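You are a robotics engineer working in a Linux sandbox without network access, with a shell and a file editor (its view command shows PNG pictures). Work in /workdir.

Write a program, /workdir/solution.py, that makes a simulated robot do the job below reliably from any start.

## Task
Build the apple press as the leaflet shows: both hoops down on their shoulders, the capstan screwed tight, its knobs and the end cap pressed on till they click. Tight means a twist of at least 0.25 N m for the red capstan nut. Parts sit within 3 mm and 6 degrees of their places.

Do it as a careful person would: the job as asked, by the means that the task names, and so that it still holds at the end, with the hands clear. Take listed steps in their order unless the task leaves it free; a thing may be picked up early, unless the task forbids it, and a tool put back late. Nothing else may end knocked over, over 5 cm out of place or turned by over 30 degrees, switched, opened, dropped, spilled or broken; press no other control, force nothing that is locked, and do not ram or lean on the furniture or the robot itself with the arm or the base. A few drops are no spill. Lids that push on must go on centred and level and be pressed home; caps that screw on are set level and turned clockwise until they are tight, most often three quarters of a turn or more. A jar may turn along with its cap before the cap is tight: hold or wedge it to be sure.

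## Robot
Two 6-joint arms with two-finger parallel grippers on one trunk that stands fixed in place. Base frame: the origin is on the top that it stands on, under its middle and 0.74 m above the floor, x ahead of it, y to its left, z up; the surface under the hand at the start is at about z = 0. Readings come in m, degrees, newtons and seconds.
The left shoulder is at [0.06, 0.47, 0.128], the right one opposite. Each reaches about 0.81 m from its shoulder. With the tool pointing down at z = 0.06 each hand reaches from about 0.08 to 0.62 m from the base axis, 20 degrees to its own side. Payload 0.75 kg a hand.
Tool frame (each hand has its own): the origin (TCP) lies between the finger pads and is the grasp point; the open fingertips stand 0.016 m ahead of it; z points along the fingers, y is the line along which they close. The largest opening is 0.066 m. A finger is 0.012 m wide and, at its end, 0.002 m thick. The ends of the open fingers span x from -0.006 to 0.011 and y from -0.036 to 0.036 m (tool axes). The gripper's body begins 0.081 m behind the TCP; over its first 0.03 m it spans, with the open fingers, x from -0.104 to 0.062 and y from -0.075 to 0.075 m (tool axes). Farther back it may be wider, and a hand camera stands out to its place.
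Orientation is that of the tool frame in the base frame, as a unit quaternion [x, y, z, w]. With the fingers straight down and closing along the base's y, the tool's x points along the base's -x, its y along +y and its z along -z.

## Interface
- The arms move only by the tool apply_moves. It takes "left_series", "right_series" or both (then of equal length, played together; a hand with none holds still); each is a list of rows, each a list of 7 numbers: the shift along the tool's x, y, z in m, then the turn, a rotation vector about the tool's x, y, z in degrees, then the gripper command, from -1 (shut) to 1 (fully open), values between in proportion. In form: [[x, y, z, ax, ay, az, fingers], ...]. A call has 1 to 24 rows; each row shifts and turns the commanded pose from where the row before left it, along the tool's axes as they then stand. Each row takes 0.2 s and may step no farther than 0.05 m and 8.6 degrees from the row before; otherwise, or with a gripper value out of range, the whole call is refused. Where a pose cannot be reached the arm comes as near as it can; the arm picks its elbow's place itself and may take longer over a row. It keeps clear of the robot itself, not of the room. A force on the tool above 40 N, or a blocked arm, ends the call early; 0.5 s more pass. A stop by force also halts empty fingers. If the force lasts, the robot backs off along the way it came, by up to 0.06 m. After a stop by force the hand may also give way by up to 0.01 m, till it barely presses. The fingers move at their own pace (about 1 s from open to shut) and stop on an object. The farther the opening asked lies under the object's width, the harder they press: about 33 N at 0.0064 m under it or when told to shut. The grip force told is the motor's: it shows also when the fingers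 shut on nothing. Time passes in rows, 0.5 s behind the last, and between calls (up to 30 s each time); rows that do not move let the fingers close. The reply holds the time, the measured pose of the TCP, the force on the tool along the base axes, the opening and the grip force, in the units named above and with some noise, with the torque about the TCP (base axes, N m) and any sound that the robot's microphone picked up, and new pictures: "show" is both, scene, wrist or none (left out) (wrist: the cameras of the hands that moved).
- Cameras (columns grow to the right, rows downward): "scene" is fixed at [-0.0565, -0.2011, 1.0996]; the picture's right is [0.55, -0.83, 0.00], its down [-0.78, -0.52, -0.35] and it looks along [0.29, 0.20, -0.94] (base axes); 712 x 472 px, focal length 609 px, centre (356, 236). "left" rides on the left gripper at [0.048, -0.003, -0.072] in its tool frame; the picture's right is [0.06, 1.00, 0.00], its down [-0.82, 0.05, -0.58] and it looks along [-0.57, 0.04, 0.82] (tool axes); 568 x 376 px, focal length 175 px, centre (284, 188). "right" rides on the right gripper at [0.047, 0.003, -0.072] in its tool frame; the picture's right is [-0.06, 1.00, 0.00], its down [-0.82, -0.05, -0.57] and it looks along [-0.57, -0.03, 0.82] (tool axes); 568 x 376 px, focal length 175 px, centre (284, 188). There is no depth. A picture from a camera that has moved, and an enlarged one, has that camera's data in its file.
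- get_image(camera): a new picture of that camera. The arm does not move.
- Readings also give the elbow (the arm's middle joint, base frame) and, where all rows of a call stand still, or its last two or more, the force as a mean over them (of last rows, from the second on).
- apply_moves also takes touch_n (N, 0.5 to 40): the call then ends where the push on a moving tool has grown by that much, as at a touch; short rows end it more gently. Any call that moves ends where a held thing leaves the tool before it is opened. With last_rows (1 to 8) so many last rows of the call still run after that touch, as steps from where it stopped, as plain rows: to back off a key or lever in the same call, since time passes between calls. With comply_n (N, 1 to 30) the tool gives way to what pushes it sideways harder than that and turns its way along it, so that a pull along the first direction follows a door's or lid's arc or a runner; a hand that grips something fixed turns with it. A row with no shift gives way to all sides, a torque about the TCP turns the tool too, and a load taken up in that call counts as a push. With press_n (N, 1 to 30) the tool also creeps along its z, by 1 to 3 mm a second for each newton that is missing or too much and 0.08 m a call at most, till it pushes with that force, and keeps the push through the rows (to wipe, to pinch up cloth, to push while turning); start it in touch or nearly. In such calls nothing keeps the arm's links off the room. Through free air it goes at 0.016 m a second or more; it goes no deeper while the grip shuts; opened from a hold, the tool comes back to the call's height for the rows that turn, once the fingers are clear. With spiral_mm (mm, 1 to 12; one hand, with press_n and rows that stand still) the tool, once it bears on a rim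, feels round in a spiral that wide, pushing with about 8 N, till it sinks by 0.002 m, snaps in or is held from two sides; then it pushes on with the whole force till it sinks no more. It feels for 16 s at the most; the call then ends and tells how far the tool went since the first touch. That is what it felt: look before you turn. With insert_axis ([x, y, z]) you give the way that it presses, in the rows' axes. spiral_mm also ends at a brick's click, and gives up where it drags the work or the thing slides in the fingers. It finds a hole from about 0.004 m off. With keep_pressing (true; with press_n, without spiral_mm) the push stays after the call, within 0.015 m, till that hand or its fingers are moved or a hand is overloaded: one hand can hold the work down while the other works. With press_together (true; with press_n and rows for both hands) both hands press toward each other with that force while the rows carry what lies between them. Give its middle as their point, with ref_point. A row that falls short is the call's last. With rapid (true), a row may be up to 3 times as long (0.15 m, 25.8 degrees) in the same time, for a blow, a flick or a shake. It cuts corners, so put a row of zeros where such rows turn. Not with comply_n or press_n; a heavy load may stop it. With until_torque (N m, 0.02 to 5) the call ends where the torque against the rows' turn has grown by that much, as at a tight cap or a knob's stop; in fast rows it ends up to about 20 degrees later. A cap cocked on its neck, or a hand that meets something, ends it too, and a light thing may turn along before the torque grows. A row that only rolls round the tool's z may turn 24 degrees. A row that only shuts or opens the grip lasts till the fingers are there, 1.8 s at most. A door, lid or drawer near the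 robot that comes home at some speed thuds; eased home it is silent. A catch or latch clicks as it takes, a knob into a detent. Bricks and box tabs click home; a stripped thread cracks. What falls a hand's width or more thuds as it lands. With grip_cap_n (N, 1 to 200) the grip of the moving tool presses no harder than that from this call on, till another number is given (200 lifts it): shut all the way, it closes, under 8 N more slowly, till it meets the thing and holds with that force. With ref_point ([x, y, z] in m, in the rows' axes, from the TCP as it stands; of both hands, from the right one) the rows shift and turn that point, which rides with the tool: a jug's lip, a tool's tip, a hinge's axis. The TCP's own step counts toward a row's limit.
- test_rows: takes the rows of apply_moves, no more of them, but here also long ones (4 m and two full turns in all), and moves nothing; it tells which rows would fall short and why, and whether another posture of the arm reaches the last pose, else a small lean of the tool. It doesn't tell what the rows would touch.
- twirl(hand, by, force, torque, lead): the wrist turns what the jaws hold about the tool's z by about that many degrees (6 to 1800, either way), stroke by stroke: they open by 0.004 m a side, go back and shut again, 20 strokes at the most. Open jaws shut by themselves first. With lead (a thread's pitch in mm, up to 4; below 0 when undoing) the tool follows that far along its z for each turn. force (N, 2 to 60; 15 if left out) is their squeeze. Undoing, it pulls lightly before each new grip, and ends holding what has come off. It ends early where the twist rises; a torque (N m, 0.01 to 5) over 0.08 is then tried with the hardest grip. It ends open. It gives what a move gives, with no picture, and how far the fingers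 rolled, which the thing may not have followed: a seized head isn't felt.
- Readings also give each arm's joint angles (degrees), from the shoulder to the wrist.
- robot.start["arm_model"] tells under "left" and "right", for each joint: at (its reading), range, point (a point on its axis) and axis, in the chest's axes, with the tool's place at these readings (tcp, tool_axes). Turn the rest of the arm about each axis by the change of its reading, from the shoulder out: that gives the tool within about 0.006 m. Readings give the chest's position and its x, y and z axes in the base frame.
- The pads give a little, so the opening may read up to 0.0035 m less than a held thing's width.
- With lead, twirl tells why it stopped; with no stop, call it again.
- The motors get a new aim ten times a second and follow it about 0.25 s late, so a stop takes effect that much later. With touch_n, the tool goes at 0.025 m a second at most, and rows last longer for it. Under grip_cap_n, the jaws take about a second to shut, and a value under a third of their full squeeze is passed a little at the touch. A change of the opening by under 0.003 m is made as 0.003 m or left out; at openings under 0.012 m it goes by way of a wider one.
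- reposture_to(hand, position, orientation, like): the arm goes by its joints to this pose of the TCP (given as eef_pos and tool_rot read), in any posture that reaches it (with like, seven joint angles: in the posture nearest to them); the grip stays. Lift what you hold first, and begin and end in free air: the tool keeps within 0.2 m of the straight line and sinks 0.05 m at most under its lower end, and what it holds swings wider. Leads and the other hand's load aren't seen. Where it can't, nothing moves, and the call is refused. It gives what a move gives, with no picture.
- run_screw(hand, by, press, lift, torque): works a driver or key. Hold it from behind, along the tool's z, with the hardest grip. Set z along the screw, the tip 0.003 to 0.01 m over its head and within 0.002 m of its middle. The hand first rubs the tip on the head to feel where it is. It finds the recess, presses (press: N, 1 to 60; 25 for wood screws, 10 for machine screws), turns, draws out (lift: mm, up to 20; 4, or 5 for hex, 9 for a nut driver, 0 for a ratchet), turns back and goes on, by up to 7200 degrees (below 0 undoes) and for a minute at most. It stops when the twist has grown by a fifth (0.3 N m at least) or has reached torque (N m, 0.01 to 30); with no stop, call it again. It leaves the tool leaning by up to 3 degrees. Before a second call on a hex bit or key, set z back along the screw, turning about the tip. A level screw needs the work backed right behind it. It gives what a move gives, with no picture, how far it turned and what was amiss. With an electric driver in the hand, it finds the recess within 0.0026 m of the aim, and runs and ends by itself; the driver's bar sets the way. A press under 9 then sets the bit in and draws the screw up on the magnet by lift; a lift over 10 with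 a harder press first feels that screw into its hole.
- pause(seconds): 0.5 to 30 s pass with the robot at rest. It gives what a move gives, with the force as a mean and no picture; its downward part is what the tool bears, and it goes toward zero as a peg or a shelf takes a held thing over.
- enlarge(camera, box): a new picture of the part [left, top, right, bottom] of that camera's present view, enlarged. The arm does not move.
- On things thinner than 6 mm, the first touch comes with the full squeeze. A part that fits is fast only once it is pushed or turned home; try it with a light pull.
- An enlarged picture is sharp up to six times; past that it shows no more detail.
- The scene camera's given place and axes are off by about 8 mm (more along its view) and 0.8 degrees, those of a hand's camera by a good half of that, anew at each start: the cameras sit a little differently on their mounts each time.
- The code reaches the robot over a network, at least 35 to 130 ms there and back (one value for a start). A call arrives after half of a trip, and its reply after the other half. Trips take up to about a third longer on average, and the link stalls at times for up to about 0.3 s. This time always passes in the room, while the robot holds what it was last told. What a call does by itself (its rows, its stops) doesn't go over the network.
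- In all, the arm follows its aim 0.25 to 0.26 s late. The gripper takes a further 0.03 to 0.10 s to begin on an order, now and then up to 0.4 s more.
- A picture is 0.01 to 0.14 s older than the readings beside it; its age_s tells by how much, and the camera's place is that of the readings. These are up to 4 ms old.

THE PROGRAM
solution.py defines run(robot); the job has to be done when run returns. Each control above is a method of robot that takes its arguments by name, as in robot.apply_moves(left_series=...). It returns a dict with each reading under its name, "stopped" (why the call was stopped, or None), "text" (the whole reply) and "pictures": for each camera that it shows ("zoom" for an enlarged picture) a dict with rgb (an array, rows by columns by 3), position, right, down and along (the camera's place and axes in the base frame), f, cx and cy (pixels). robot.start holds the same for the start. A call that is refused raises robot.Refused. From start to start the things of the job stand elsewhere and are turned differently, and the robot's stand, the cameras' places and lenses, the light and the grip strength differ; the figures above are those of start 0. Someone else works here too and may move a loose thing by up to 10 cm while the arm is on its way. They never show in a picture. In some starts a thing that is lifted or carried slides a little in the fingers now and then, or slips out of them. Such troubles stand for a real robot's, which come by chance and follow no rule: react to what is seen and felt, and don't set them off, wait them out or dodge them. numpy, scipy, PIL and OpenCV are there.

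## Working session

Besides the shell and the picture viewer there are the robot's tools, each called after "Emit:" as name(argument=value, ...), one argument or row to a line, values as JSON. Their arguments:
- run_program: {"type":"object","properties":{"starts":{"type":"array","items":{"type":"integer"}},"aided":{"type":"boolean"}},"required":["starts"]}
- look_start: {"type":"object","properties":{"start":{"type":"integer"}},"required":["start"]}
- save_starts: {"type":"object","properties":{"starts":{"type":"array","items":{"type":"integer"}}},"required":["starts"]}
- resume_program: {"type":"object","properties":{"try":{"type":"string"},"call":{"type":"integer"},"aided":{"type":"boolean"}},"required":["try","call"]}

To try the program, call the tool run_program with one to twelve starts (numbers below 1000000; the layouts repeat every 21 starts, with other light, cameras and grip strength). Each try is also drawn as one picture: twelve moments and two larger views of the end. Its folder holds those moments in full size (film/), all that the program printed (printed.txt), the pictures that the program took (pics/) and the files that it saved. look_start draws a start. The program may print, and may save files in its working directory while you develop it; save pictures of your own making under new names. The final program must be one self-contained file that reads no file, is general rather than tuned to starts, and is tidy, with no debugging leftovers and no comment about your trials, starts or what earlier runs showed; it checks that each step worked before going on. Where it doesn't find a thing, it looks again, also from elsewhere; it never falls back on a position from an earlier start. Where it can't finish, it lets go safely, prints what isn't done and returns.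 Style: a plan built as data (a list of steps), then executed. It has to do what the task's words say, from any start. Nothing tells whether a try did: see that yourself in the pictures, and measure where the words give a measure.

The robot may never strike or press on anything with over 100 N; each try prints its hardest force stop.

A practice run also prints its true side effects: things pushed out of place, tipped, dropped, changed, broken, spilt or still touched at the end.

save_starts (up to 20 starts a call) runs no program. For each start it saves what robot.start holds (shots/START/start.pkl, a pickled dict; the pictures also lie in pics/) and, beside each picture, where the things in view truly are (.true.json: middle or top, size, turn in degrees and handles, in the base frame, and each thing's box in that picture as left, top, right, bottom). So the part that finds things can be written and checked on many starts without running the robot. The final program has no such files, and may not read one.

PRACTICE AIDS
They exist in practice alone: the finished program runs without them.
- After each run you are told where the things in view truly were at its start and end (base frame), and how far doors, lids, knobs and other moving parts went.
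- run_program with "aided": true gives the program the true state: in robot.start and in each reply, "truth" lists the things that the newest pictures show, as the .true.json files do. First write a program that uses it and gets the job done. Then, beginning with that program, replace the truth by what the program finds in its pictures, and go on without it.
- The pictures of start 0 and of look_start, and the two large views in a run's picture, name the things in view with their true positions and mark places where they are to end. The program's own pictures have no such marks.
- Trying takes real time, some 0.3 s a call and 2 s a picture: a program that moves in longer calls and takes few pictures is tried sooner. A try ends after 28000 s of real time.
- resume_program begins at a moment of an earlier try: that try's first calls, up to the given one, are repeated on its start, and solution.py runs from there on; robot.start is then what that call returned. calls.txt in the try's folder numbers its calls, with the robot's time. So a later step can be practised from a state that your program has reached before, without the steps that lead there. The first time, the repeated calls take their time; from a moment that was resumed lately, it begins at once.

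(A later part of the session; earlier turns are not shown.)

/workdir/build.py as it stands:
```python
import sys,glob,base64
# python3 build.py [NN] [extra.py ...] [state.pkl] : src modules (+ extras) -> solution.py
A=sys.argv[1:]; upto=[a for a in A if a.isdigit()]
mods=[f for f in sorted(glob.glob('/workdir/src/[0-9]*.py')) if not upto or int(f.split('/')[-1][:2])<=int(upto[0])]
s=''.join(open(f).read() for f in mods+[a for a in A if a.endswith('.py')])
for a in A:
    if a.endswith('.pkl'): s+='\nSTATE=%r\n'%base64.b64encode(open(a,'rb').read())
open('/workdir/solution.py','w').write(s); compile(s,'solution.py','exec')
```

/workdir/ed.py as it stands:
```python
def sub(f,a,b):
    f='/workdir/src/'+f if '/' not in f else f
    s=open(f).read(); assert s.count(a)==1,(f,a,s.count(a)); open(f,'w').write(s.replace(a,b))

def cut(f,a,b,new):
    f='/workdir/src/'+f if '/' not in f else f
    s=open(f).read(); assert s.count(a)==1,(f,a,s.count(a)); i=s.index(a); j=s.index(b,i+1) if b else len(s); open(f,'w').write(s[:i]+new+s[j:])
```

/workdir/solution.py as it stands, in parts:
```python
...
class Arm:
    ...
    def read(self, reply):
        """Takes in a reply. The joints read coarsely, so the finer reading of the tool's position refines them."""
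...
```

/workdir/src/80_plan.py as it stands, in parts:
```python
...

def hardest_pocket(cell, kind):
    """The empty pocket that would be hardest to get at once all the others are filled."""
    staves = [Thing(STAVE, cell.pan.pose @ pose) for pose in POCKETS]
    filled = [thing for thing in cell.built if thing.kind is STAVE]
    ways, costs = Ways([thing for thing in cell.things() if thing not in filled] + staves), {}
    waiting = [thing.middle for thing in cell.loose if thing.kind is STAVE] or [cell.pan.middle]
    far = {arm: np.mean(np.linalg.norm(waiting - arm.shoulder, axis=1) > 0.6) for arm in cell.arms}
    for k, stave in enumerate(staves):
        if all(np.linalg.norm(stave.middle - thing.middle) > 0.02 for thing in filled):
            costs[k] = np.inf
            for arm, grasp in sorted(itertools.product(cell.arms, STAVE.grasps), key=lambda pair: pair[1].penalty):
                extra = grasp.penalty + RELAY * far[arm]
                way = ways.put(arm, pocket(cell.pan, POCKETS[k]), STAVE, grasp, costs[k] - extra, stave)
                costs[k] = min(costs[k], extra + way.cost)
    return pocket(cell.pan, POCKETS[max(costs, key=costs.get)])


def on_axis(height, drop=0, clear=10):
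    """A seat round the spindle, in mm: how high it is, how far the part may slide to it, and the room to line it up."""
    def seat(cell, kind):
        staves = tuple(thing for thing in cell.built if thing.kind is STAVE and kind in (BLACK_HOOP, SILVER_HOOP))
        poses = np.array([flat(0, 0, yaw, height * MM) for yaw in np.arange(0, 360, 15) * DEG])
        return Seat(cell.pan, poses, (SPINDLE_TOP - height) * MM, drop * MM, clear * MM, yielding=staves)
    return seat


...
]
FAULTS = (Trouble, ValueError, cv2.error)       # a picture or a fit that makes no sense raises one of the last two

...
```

View /tmp/end.png

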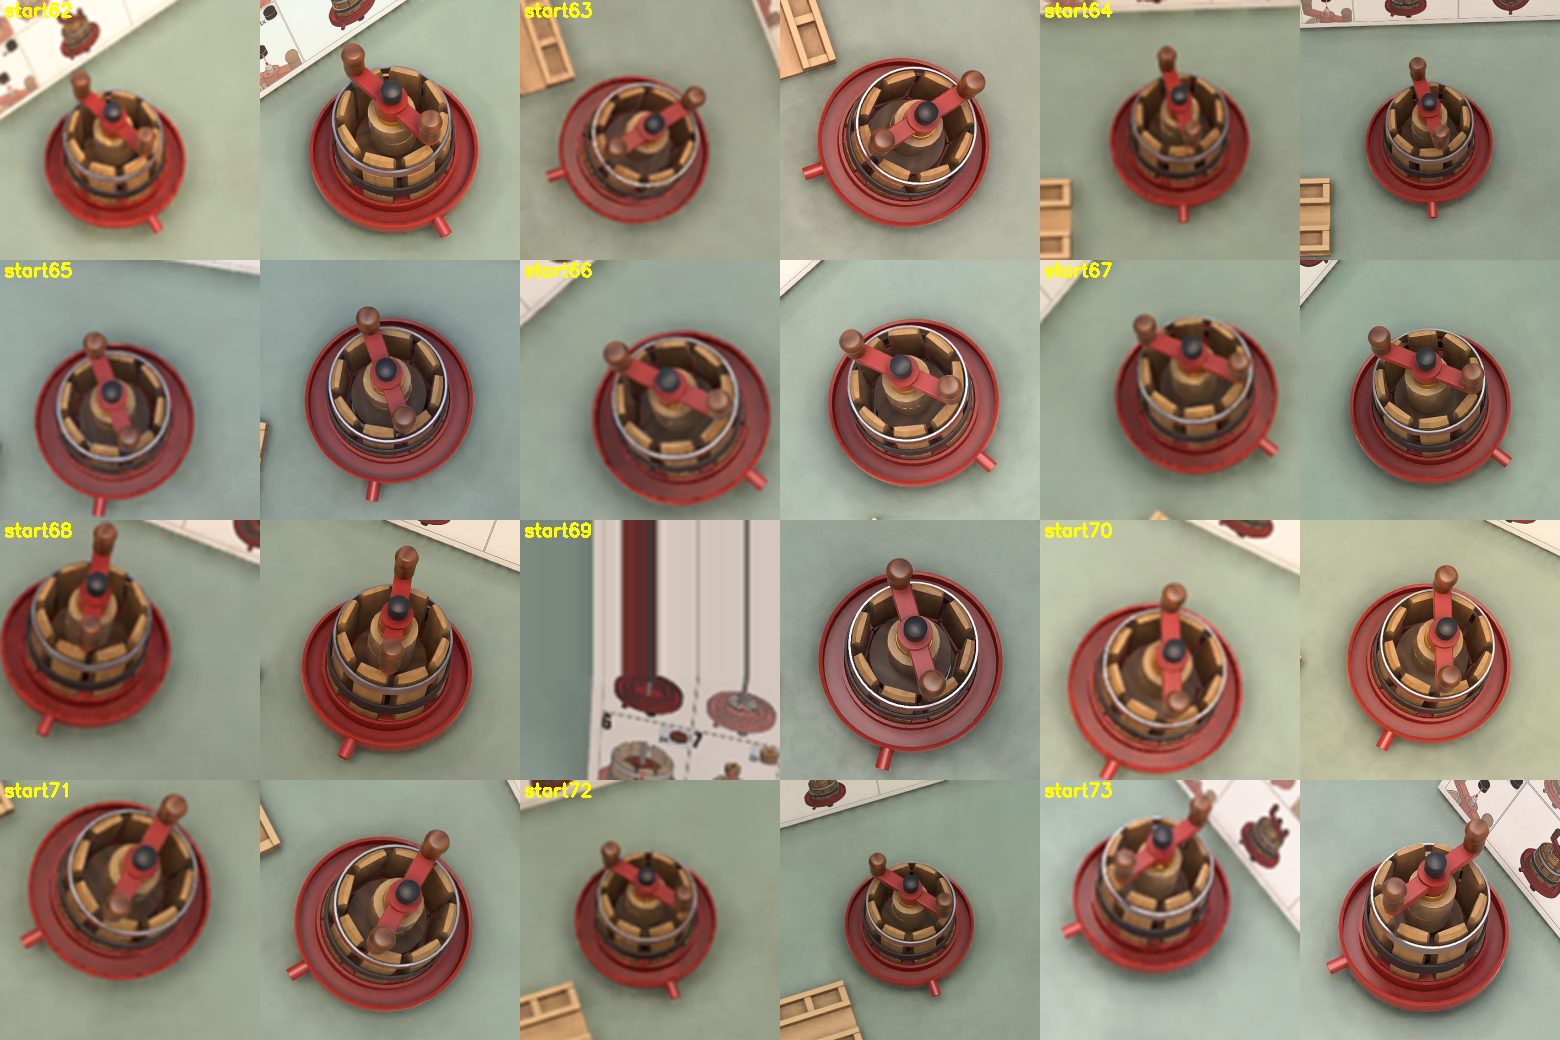

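```bash
cd /workdir && cat src/10_mesh.py src/40_find.py; for d in runs/055_start*; do echo -n "$(grep -c 'heard: snap' $d/log.txt) "; done; echo; grep -h -o 'heard: [a-z ,]*' runs/055_*/log.txt | cut -c1-13 | sort | uniq -c; python3 st_near.py 055 | tail -20 | cut -c1-200
```

```text
# ---------------------------------------------------------------- shapes

COLOURS = {'table': (130, 150, 130), 'red': (185, 55, 55), 'oak': (190, 135, 75), 'beech': (235, 180, 115),
           'walnut': (125, 68, 38), 'ply': (155, 98, 55), 'steel': (160, 168, 188), 'black': (34, 34, 37),
           'brass': (180, 150, 50), 'paper': (250, 245, 230)}


class Mesh:
    """Closed triangle surfaces, each lofted through rings of points (given in mm)."""

    def __init__(self, *solids):
        points, faces, colours, self.spans = [], [], [], []
        count = 0
        for rings, hollow, colour in solids:
            rings = np.asarray(rings, float) * MM
            k, n = rings.shape[:2]
            index = np.arange(k * n).reshape(k, n)
            a, b = (index, np.roll(index, -1, 0)) if hollow else (index[:-1], index[1:])
            a2, b2 = np.roll(a, -1, 1), np.roll(b, -1, 1)
            tris = [np.stack([a, a2, b2], -1).reshape(-1, 3), np.stack([a, b2, b], -1).reshape(-1, 3)]
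            if not hollow:
                for ring in (index[0][::-1], index[-1]):
                    tris.append(np.stack([np.full(n - 2, ring[0]), ring[1:-1], ring[2:]], -1))
            tris, corners = np.vstack(tris), rings.reshape(-1, 3)
            if np.linalg.det(corners[tris]).sum() < 0:
                tris = tris[:, ::-1]
            points.append(corners)
            faces.append(tris + count)
            colours += [COLOURS[colour]] * len(tris)
            self.spans.append(slice(count, count + k * n))
            count += k * n
        self.points, self.faces, self.colours = np.vstack(points), np.vstack(faces), np.array(colours, float)
        corners = self.points[self.faces]
        self.normals = unit(np.cross(corners[:, 1] - corners[:, 0], corners[:, 2] - corners[:, 0]))
        sides = np.stack([self.faces, np.roll(self.faces, -1, 1)], -1).reshape(-1, 2)
        order = np.argsort(sides.min(1) * count + sides.max(1), kind='stable')
        self.edges = sides[order[::2]]
        self.wings = np.stack([order[::2], order[1::2]], -1) // 3
        first, second = self.normals[self.wings[:, 0]], self.normals[self.wings[:, 1]]
        self.sharp = (first * second).sum(1) < np.cos(32 * DEG)
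        self.middle = (self.points.min(0) + self.points.max(0)) / 2
        self.radius = np.linalg.norm(self.points - self.middle, axis=1).max()

    def skin(self, spacing):
        """Points all over the surface, about this far apart."""
        corners = self.points[self.faces]
        spots = []
        for triangle in corners:
            lengths = np.linalg.norm(triangle - np.roll(triangle, 1, 0), axis=1)
            a, b, c = np.roll(triangle, -lengths.argmin() - 1, 0)
            u, v = np.meshgrid(*(np.linspace(0, 1, int(1.5 * size / spacing) + 2) for size in (lengths.max(), lengths.min())))
            spots.append(a + u.reshape(-1, 1) * (b - a + v.reshape(-1, 1) * (c - b)))
        spots = np.vstack([self.points, *spots])
        return spots[np.unique(np.floor(spots / spacing) @ [1, 1e3, 1e6], return_index=True)[1]]


def lathe(colour, profile, hollow=False, pose=None, sides=32):
    """A solid of revolution about z from a profile of (radius, height) pairs."""
    angles = np.arange(sides) * 2 * np.pi / sides
    grow = 1 + (np.pi / sides) ** 2 / 3
    rings = np.array([np.c_[grow * r * np.cos(angles), grow * r * np.sin(angles), np.full(sides, z)] for r, z in profile])
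    return (rings if pose is None else carry(pose, rings)), hollow, colour


def tube(colour, inner, outer, low, high, sides=32):
    return lathe(colour, [(inner, low), (outer, low), (outer, high), (inner, high)], True, sides=sides)


def prism(colour, outline, low, high, pose=None):
    rings = np.array([[(x, y, z) for x, y in outline] for z in (low, high)])
    return (rings if pose is None else carry(pose, rings)), False, colour


def box(colour, xs, ys, zs, pose=None):
    return prism(colour, [(xs[0], ys[0]), (xs[1], ys[0]), (xs[1], ys[1]), (xs[0], ys[1])], *zs, pose)



# ---------------------------------------------------------------- finding things in a picture

BENCH = np.array([[-0.09, -0.55], [0.74, 0.57]])
RACK_TOPS = rack_mesh(lit=True)
DOUBTFUL, SURE, CLEAR = 0.36, 0.48, 0.58     # ratings of a match


def over_bench(picture):
    ground = picture.on_plane(np.dstack(np.meshgrid(*map(np.arange, picture.size))))[..., :2]
    return ((ground > BENCH[0]) & (ground < BENCH[1])).all(-1)


def gain_for(picture):
    """How much a dark camera's pictures have to be brightened for the bench to look as usual."""
    return max(1.0, 150 / np.percentile(picture.smooth[over_bench(picture), 1] + 1, 70))


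def tints(picture):
    """Which pixels have the colour of the bench and of each sort of part; the bench gives the white balance."""
    logs = np.log(picture.smooth + 4)
    warm, blue, light = logs[..., 0] - logs[..., 1], logs[..., 2] - logs[..., 1], logs[..., 1]
    bench = over_bench(picture) & (np.hypot(warm + 0.06, blue + 0.14) < 0.17) & (warm + blue < -0.06) & (light > 4.1)
    usual = [np.median(v[bench]) for v in (warm, blue, light)] if bench.mean() > 0.02 else (-0.05, -0.14, 5.1)
    warm, blue, light = warm - usual[0], blue - usual[1], light - usual[2]
    strength, hue = np.hypot(warm, blue), np.arctan2(blue, warm) / DEG
    red = (warm > 0.35) & ((hue > -10) | (warm > 0.9))
    glare = picture.smooth[..., 0] > 243
    return {'bench': (strength < 0.07) & (light > -0.3) & ~glare, 'red': red,
            'wood': (strength > 0.11) & (hue > -58) & (hue < -10) & ~red | glare & (blue < -0.03) & (blue > -0.35),
            'brass': (strength > 0.25) & (hue < -56) & (hue > -110) | glare & (blue < 0.04),
            'black': (light < -0.6) & (strength < 0.3),
            'pale': (warm + blue > 0.08) & (strength < 0.3) & (hue > -10) & (light > -0.6) | glare & (blue > 0)}


def tinted(picture, thing, blockers):
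    """What share of a thing's bare surface has its tint in the picture."""
    pose, kind = inv(picture.pose) @ thing.pose, thing.kind
    spots = carry(pose, kind.skin[::max(1, len(kind.skin) // 900)])
    spots = spots[picture.inside(picture.pixels(spots)) & (spots[:, 2] > 0.005)]
    depths = depths_behind(spots / spots[:, 2:], fronts(picture, [(kind.mesh, pose), *blockers])[0]).min(1)
    columns, rows = np.round(picture.pixels(spots[depths > spots[:, 2] - 0.7 * MM])).astype(int).T
    return tints(picture)[kind.tint][rows, columns].sum() / (len(rows) + 1)


def stamp(picture, mesh, pose):
    """A mesh's silhouette and the pixel of its upper left corner."""
    points, front, _ = facets(picture, mesh, pose)
    pixels = np.clip(picture.pixels(points), -picture.size, 2 * picture.size)
    corner = np.floor(pixels.min(0)).astype(int)
    image = np.zeros((np.ceil(pixels.max(0)).astype(int) - corner + 1)[::-1], np.uint8)
    for triangle in ((pixels - corner) * 16).astype(np.int32)[mesh.faces[front]]:
        cv2.fillConvexPoly(image, triangle, 1, shift=4)
    return image, corner


def window(image, corner, size):
    """A cut from an image, with zeros where it reaches over the edge."""
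    return cv2.warpAffine(image, np.c_[np.eye(2), -np.asarray(corner)], tuple(map(int, size)), flags=cv2.INTER_NEAREST)


def silhouette(picture, mesh, pose):
    image, corner = stamp(picture, mesh, pose)
    return window(image, -corner, picture.size) > 0


def disc(radius):
    return cv2.getStructuringElement(cv2.MORPH_ELLIPSE, (2 * int(radius) + 1,) * 2)


class Search:
    """Explains a picture's coloured patches, the largest first, by things that rest on the bench or the rack."""

    def __init__(self, picture, known):
        distance = np.linalg.norm(picture.on_plane(picture.size / 2) - picture.pose[:3, 3])
        self.picture = picture.shrunk(min(1, 1800 * distance / picture.f))
        self.small = picture.shrunk(min(1, 800 * distance / picture.f))
        self.fine = self.small.f / distance * MM        # pixels to a millimetre
        self.back = inv(picture.pose)
        self.tints = tints(self.small)
        robot = cv2.morphologyEx(self.tints['black'].astype(np.uint8), cv2.MORPH_OPEN, disc(18 * self.fine))
        self.open = over_bench(self.small) & (cv2.dilate(robot, disc(3 * self.fine)) == 0)
        self.known = []
        for mesh, pose in picture.covers:
            self.strike(mesh, pose, 2)
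        for thing in known:
            self.accept(thing, 4)

    def strike(self, mesh, pose, margin):
        if carry(pose, mesh.middle)[2] > 0.02:
            self.open &= cv2.dilate(silhouette(self.small, mesh, pose).astype(np.uint8), disc(margin * self.fine + 0.5)) == 0

    def accept(self, thing, margin=2):
        self.known.append(thing)
        before = self.open.copy()
        self.strike(thing.kind.mesh, self.back @ thing.pose, margin)
        if thing.kind is RACK:
            self.reopen(before & silhouette(self.small, RACK_TOPS, self.back @ thing.pose))

    def reopen(self, tops):
        """Lets the rack's bright tops count as bench, so that a darker stave shows against them."""
        tops = cv2.erode(tops.astype(np.uint8), disc(1.5 * self.fine)) > 0
        if tops.sum() > 20:
            light = self.small.smooth[..., 1]
            bright = tops & (light > 0.68 * np.percentile(light[tops], 70))
            self.tints = {name: mask | bright if name == 'bench' else mask & ~bright for name, mask in self.tints.items()}
            self.open |= tops

    def values(self, kind):
        """What each pixel says for a thing of this kind that would cover it."""
        own = self.tints[kind.tint] | self.tints[kind.trim or kind.tint]
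        other = 0.0 if kind in (LEAFLET, SILVER_HOOP) else 0.25
        return (self.open * np.where(own, 1, np.where(self.tints['bench'], -1, -other))).astype(np.float32)

    def supported(self, kind, pose):
        """The pose, raised onto the rack if it lies over that."""
        middle = carry(pose, kind.mesh.middle)
        for rack in (thing for thing in self.known if thing.kind is RACK):
            if (np.abs(carry(inv(rack.pose), middle)[:2]) < [0.058, 0.105]).all():
                lying = kind.mesh.radius > 0.03 and (kind is not STAVE or pose[2, 2] < 0.5)
                return shift(z=(21.7 if lying else 8) * MM - carry(pose, kind.mesh.points)[:, 2].min()) @ pose
        return pose

    def slide(self, kind, pose, values, slack):
        """Shifts a pose along the bench to where its silhouette gains most."""
        image, corner = stamp(self.small, kind.mesh, self.back @ pose)
        size = np.array(image.shape[::-1])
        slack = np.ceil(slack * size).astype(int)
        gains = cv2.matchTemplate(window(values, corner - slack, size + 2 * slack), image.astype(np.float32), cv2.TM_CCORR)
        _, gain, _, place = cv2.minMaxLoc(gains)
        middle = carry(pose, kind.mesh.middle)
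        return gain, shift(*(self.small.on_plane(self.small.project(middle) + place - slack, middle[2]) - middle)) @ pose

    def proposals(self, kind, seed):
        """The poses near a pixel that fit the colours best, a few for each way that the kind can rest."""
        values, found = self.values(kind), []
        for rest in kind.rests:
            upright, middle = rest[2, 2] > 0.9, carry(rest, kind.mesh.middle)
            spot = self.small.on_plane(seed, middle[2])
            yaws = np.arange(0, 360 / kind.turns if upright else 360, 15 if kind.mesh.radius > 0.055 else 30) * DEG
            tried = [self.slide(kind, flat(*spot[:2], yaw) @ shift(*-middle[:2]) @ rest, values, 0.55)
                     for yaw in yaws if kind is not LEAFLET or np.cos(yaw) > 0.9]
            found += sorted(tried, key=lambda pair: -pair[0])[:6 if upright else 3]
        return [self.slide(kind, self.supported(kind, pose), values, 0.1) for _, pose in found]

    def judge(self, kind, pose):
        """Fits the edges; gives how well edges and colours agree, how many pixels speak for it, and the pose."""
        middle = carry(pose, kind.mesh.middle)
        near = [(thing.kind.mesh, self.back @ thing.pose) for thing in self.known if np.linalg.norm(thing.middle - middle) < 0.16]

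        ray, doubt = unit(middle - self.picture.pose[:3, 3]), self.picture.doubt

        def seen(x):
            return self.back @ about(middle, twist(np.r_[x[3] * ray, x[4:], 0]) @ flat(*x[:3])) @ pose

        reach = self.picture.span(0.003 + 0.06 * kind.mesh.radius, carry(pose, kind.mesh.points))
        found = fit([(self.picture, kind.mesh, self.picture.covers + near)], lambda x: [seen(x)],
                    [0.006, 0.006, 0.3, doubt, 5 * doubt, 5 * doubt], narrowing(max(reach, 6), 4))
        image, corner = stamp(self.small, kind.mesh, seen(found.x))
        values = window(self.values(kind), corner, image.shape[::-1])[image > 0]
        share = values.sum() / (np.count_nonzero(values) + 0.25 * np.sum(values == 0) + 1)
        return found.score * np.clip(share + 0.3, 0, 1), values.sum(), about(middle, flat(*found.x[:3])) @ pose

    def clashes(self, kind, pose):
        points = carry(pose, kind.skin[::4])
        return any(np.mean(cKDTree(carry(other.pose, other.kind.skin)).query(points, distance_upper_bound=0.003)[0] < 1) > 0.25
                   for other in self.known if other.kind is not RACK and np.linalg.norm(other.middle - points[0]) < 0.15)

    def shows(self, thing, tint=None):
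        """What share of a thing lies in the part of the picture that isn't explained yet (and has this tint)."""
        if carry(self.back, thing.middle)[2] < 0.05 or not self.small.inside(self.small.project(thing.middle)):
            return 0.0
        image, corner = stamp(self.small, thing.kind.mesh, self.back @ thing.pose)
        return window((self.open & self.tints.get(tint, True)).astype(np.uint8), corner, image.shape[::-1])[image > 0].mean()

    def confirm(self, thing):
        """The thing as the picture shows it close to where it was."""
        near = self.slide(thing.kind, thing.pose, self.values(thing.kind), 0.008 / thing.kind.mesh.radius)[1]
        rating, _, pose = max((self.judge(thing.kind, pose) for pose in (thing.pose, near)), key=lambda option: option[0])
        return Thing(thing.kind, pose, rating)

    def find(self, wanted, least=DOUBTFUL):
        """The things in view that aren't known yet; wanted lists their kinds, one entry for each."""
        found, wanted = [], list(wanted)
        for tint in dict.fromkeys(kind.tint for kind in wanted):
            fresh = np.ones_like(self.open)
            for _ in range(60):
                kinds = dict.fromkeys(kind for kind in wanted if kind.tint == tint)
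                patches = (self.tints[tint] & self.open & fresh).astype(np.float32)
                density = cv2.GaussianBlur(patches, (0, 0), 4 * self.fine) * patches
                _, peak, _, seed = cv2.minMaxLoc(density + 0.1 * cv2.blur(density, (int(60 * self.fine),) * 2) * patches)
                if peak < 0.15 or not kinds:
                    break
                options = [(gain, kind, pose) for kind in kinds for gain, pose in self.proposals(kind, seed)]
                rated = []
                for gain, kind, pose in sorted(options, key=lambda option: -option[0]):
                    if gain > 0.7 * max((option[1] for option in rated if option[0] > SURE), default=0):
                        rating, gain, pose = self.judge(kind, pose)
                        rated += [(rating, gain, pose, kind)] * int(rating > least and not self.clashes(kind, pose))
                radius = 12 * self.fine + cv2.distanceTransform(patches.astype(np.uint8), cv2.DIST_L2, 3)[seed[::-1]]
                if rated:
                    rating, _, pose, kind = max(rated, key=lambda option: option[0] * max(option[1], 0) ** 0.5)
                    found.append(Thing(kind, pose, rating))
                    self.accept(found[-1])
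                    radius = 6 * self.fine
                    if rating > least + SURE - DOUBTFUL:
                        wanted.remove(kind)
                fresh &= cv2.circle(np.zeros(fresh.shape, np.uint8), seed, int(radius), 1, -1) == 0
        return sorted(found, key=lambda thing: -thing.rating)
3 3 3 3 3 3 3 3 3 3 3 3 
     36 heard: snap
    stave 100 med 0.58 0.43@64:251 0.47@67:181 0.48@62:165 0.48@66:288 0.48@68:251
    capstan 197 med 0.55 0.28@73:652 0.29@73:651 0.41@67:705 0.44@67:569 0.44@67:570
    knob 48 med 0.68 0.47@71:821 0.48@72:708 0.49@62:815 0.49@67:806 0.52@65:766
sight
    drain plate 12 med 0.56 0.47@70:107 0.52@68:105 0.54@63:111 0.54@67:106 0.54@71:130
    silver hoop 12 med 0.52 0.41@70:367 0.41@72:378 0.44@64:395 0.46@63:385 0.48@69:367
    pan/press plate 36 med 0.62 0.46@73:416 0.48@68:424 0.49@68:426 0.52@72:412 0.53@72:414
    pan/block 72 med 0.62 0.44@62:463 0.44@62:467 0.46@70:439 0.47@62:489 0.47@70:436
    capstan 64 med 0.55 0.4@70:734 0.41@68:705 0.41@70:736 0.42@68:703 0.43@67:825
    pan/knob 48 med 0.63 0.44@69:690 0.5@63:727 0.5@65:805 0.51@68:716 0.53@66:905
    pan/end cap 51 med 0.55 0.4@64:842 0.4@64:847 0.41@64:837 0.41@68:737 0.43@68:739
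gauge
    drain plate 36 med 0.51 0.37@65:196 0.39@63:117 0.39@67:111 0.4@68:110 0.44@69:110
    stave 299 med 0.55 0.4@68:173 0.41@66:277 0.42@67:172 0.42@68:175 0.42@68:242
    black hoop 60 med 0.6 0.39@63:375 0.39@72:367 0.41@70:357 0.41@71:382 0.42@67:377
    silver hoop 60 med 0.51 0.28@72:391 0.28@72:394 0.37@69:373 0.38@67:393 0.39@70:375
    block 72 med 0.6 0.4@63:480 0.44@68:472 0.44@73:441 0.46@62:460 0.46@68:470
    capstan 37 med 0.59 0.46@72:551 0.49@68:521 0.5@68:518 0.51@65:602 0.51@65:608
    knob 79 med 0.6 0.2@72:724 0.44@68:659 0.47@64:739 0.47@70:694 0.48@65:747
force [(np.float64(24.9), '69', '762', 'knob'), (np.float64(24.8), '70', '792', 'end cap'), (np.float64(22.8), '72', '771', 'knob'), (np.float64(22.4), '65', '856', 'end cap'), (np.float64(21.4), '70'
```

```bash
cd /workdir && python3 - <<'E'
from ed import *
s=open('src/80_plan.py').read()
a,b=s.index('def hardest_pocket'),s.index('def on_axis')
s=s[:a]+s[a:b].replace('STAVE','kind')+s[b:]
s=s.replace("FAULTS = (Trouble, ValueError, cv2.error)       # a picture or a fit that makes no sense raises one of the last two","FAULTS = (Trouble, ValueError, IndexError, cv2.error)       # a picture or a fit that makes no sense raises one of the last three")
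open('src/80_plan.py','w').write(s)
E
python3 build.py && python3 lint.py && diff old/final_055.py solution.py; cp solution.py old/final_056.py; rm -rf old/src_056; cp -r src old/src_056; grep -n -i -E 'open\(|pickle|import os|debug|trial|start [0-9]|run [0-9]' solution.py; grep -n 'print(' solution.py; md5sum solution.py
```

```text
2269 lines; longest [129, 129, 129, 129, 130, 130, 130, 130] 0
2154,2155c2154,2155
<     staves = [Thing(STAVE, cell.pan.pose @ pose) for pose in POCKETS]
<     filled = [thing for thing in cell.built if thing.kind is STAVE]
---
>     staves = [Thing(kind, cell.pan.pose @ pose) for pose in POCKETS]
>     filled = [thing for thing in cell.built if thing.kind is kind]
2157c2157
<     waiting = [thing.middle for thing in cell.loose if thing.kind is STAVE] or [cell.pan.middle]
---
>     waiting = [thing.middle for thing in cell.loose if thing.kind is kind] or [cell.pan.middle]
2162c2162
<             for arm, grasp in sorted(itertools.product(cell.arms, STAVE.grasps), key=lambda pair: pair[1].penalty):
---
>             for arm, grasp in sorted(itertools.product(cell.arms, kind.grasps), key=lambda pair: pair[1].penalty):
2164c2164
<                 way = ways.put(arm, pocket(cell.pan, POCKETS[k]), STAVE, grasp, costs[k] - extra, stave)
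---
>                 way = ways.put(arm, pocket(cell.pan, POCKETS[k]), kind, grasp, costs[k] - extra, stave)
2208c2208
< FAULTS = (Trouble, ValueError, cv2.error)       # a picture or a fit that makes no sense raises one of the last two
---
> FAULTS = (Trouble, ValueError, IndexError, cv2.error)       # a picture or a fit that makes no sense raises one of the last three
890:            self.reopen(before & silhouette(self.small, RACK_TOPS, self.back @ thing.pose))
892:    def reopen(self, tops):
2043:    print(f'No click was heard from the {part.kind.name}.')
2250:            print(f'{step.title}: {fault}')
2264:        print(fault)
2268:    print('Not done: ' + ', '.join(step.title for step in steps) + '.' if steps else 'The press is built.')
5c1a1e16e032e1c75e2ef2a585193f7c  solution.py
```

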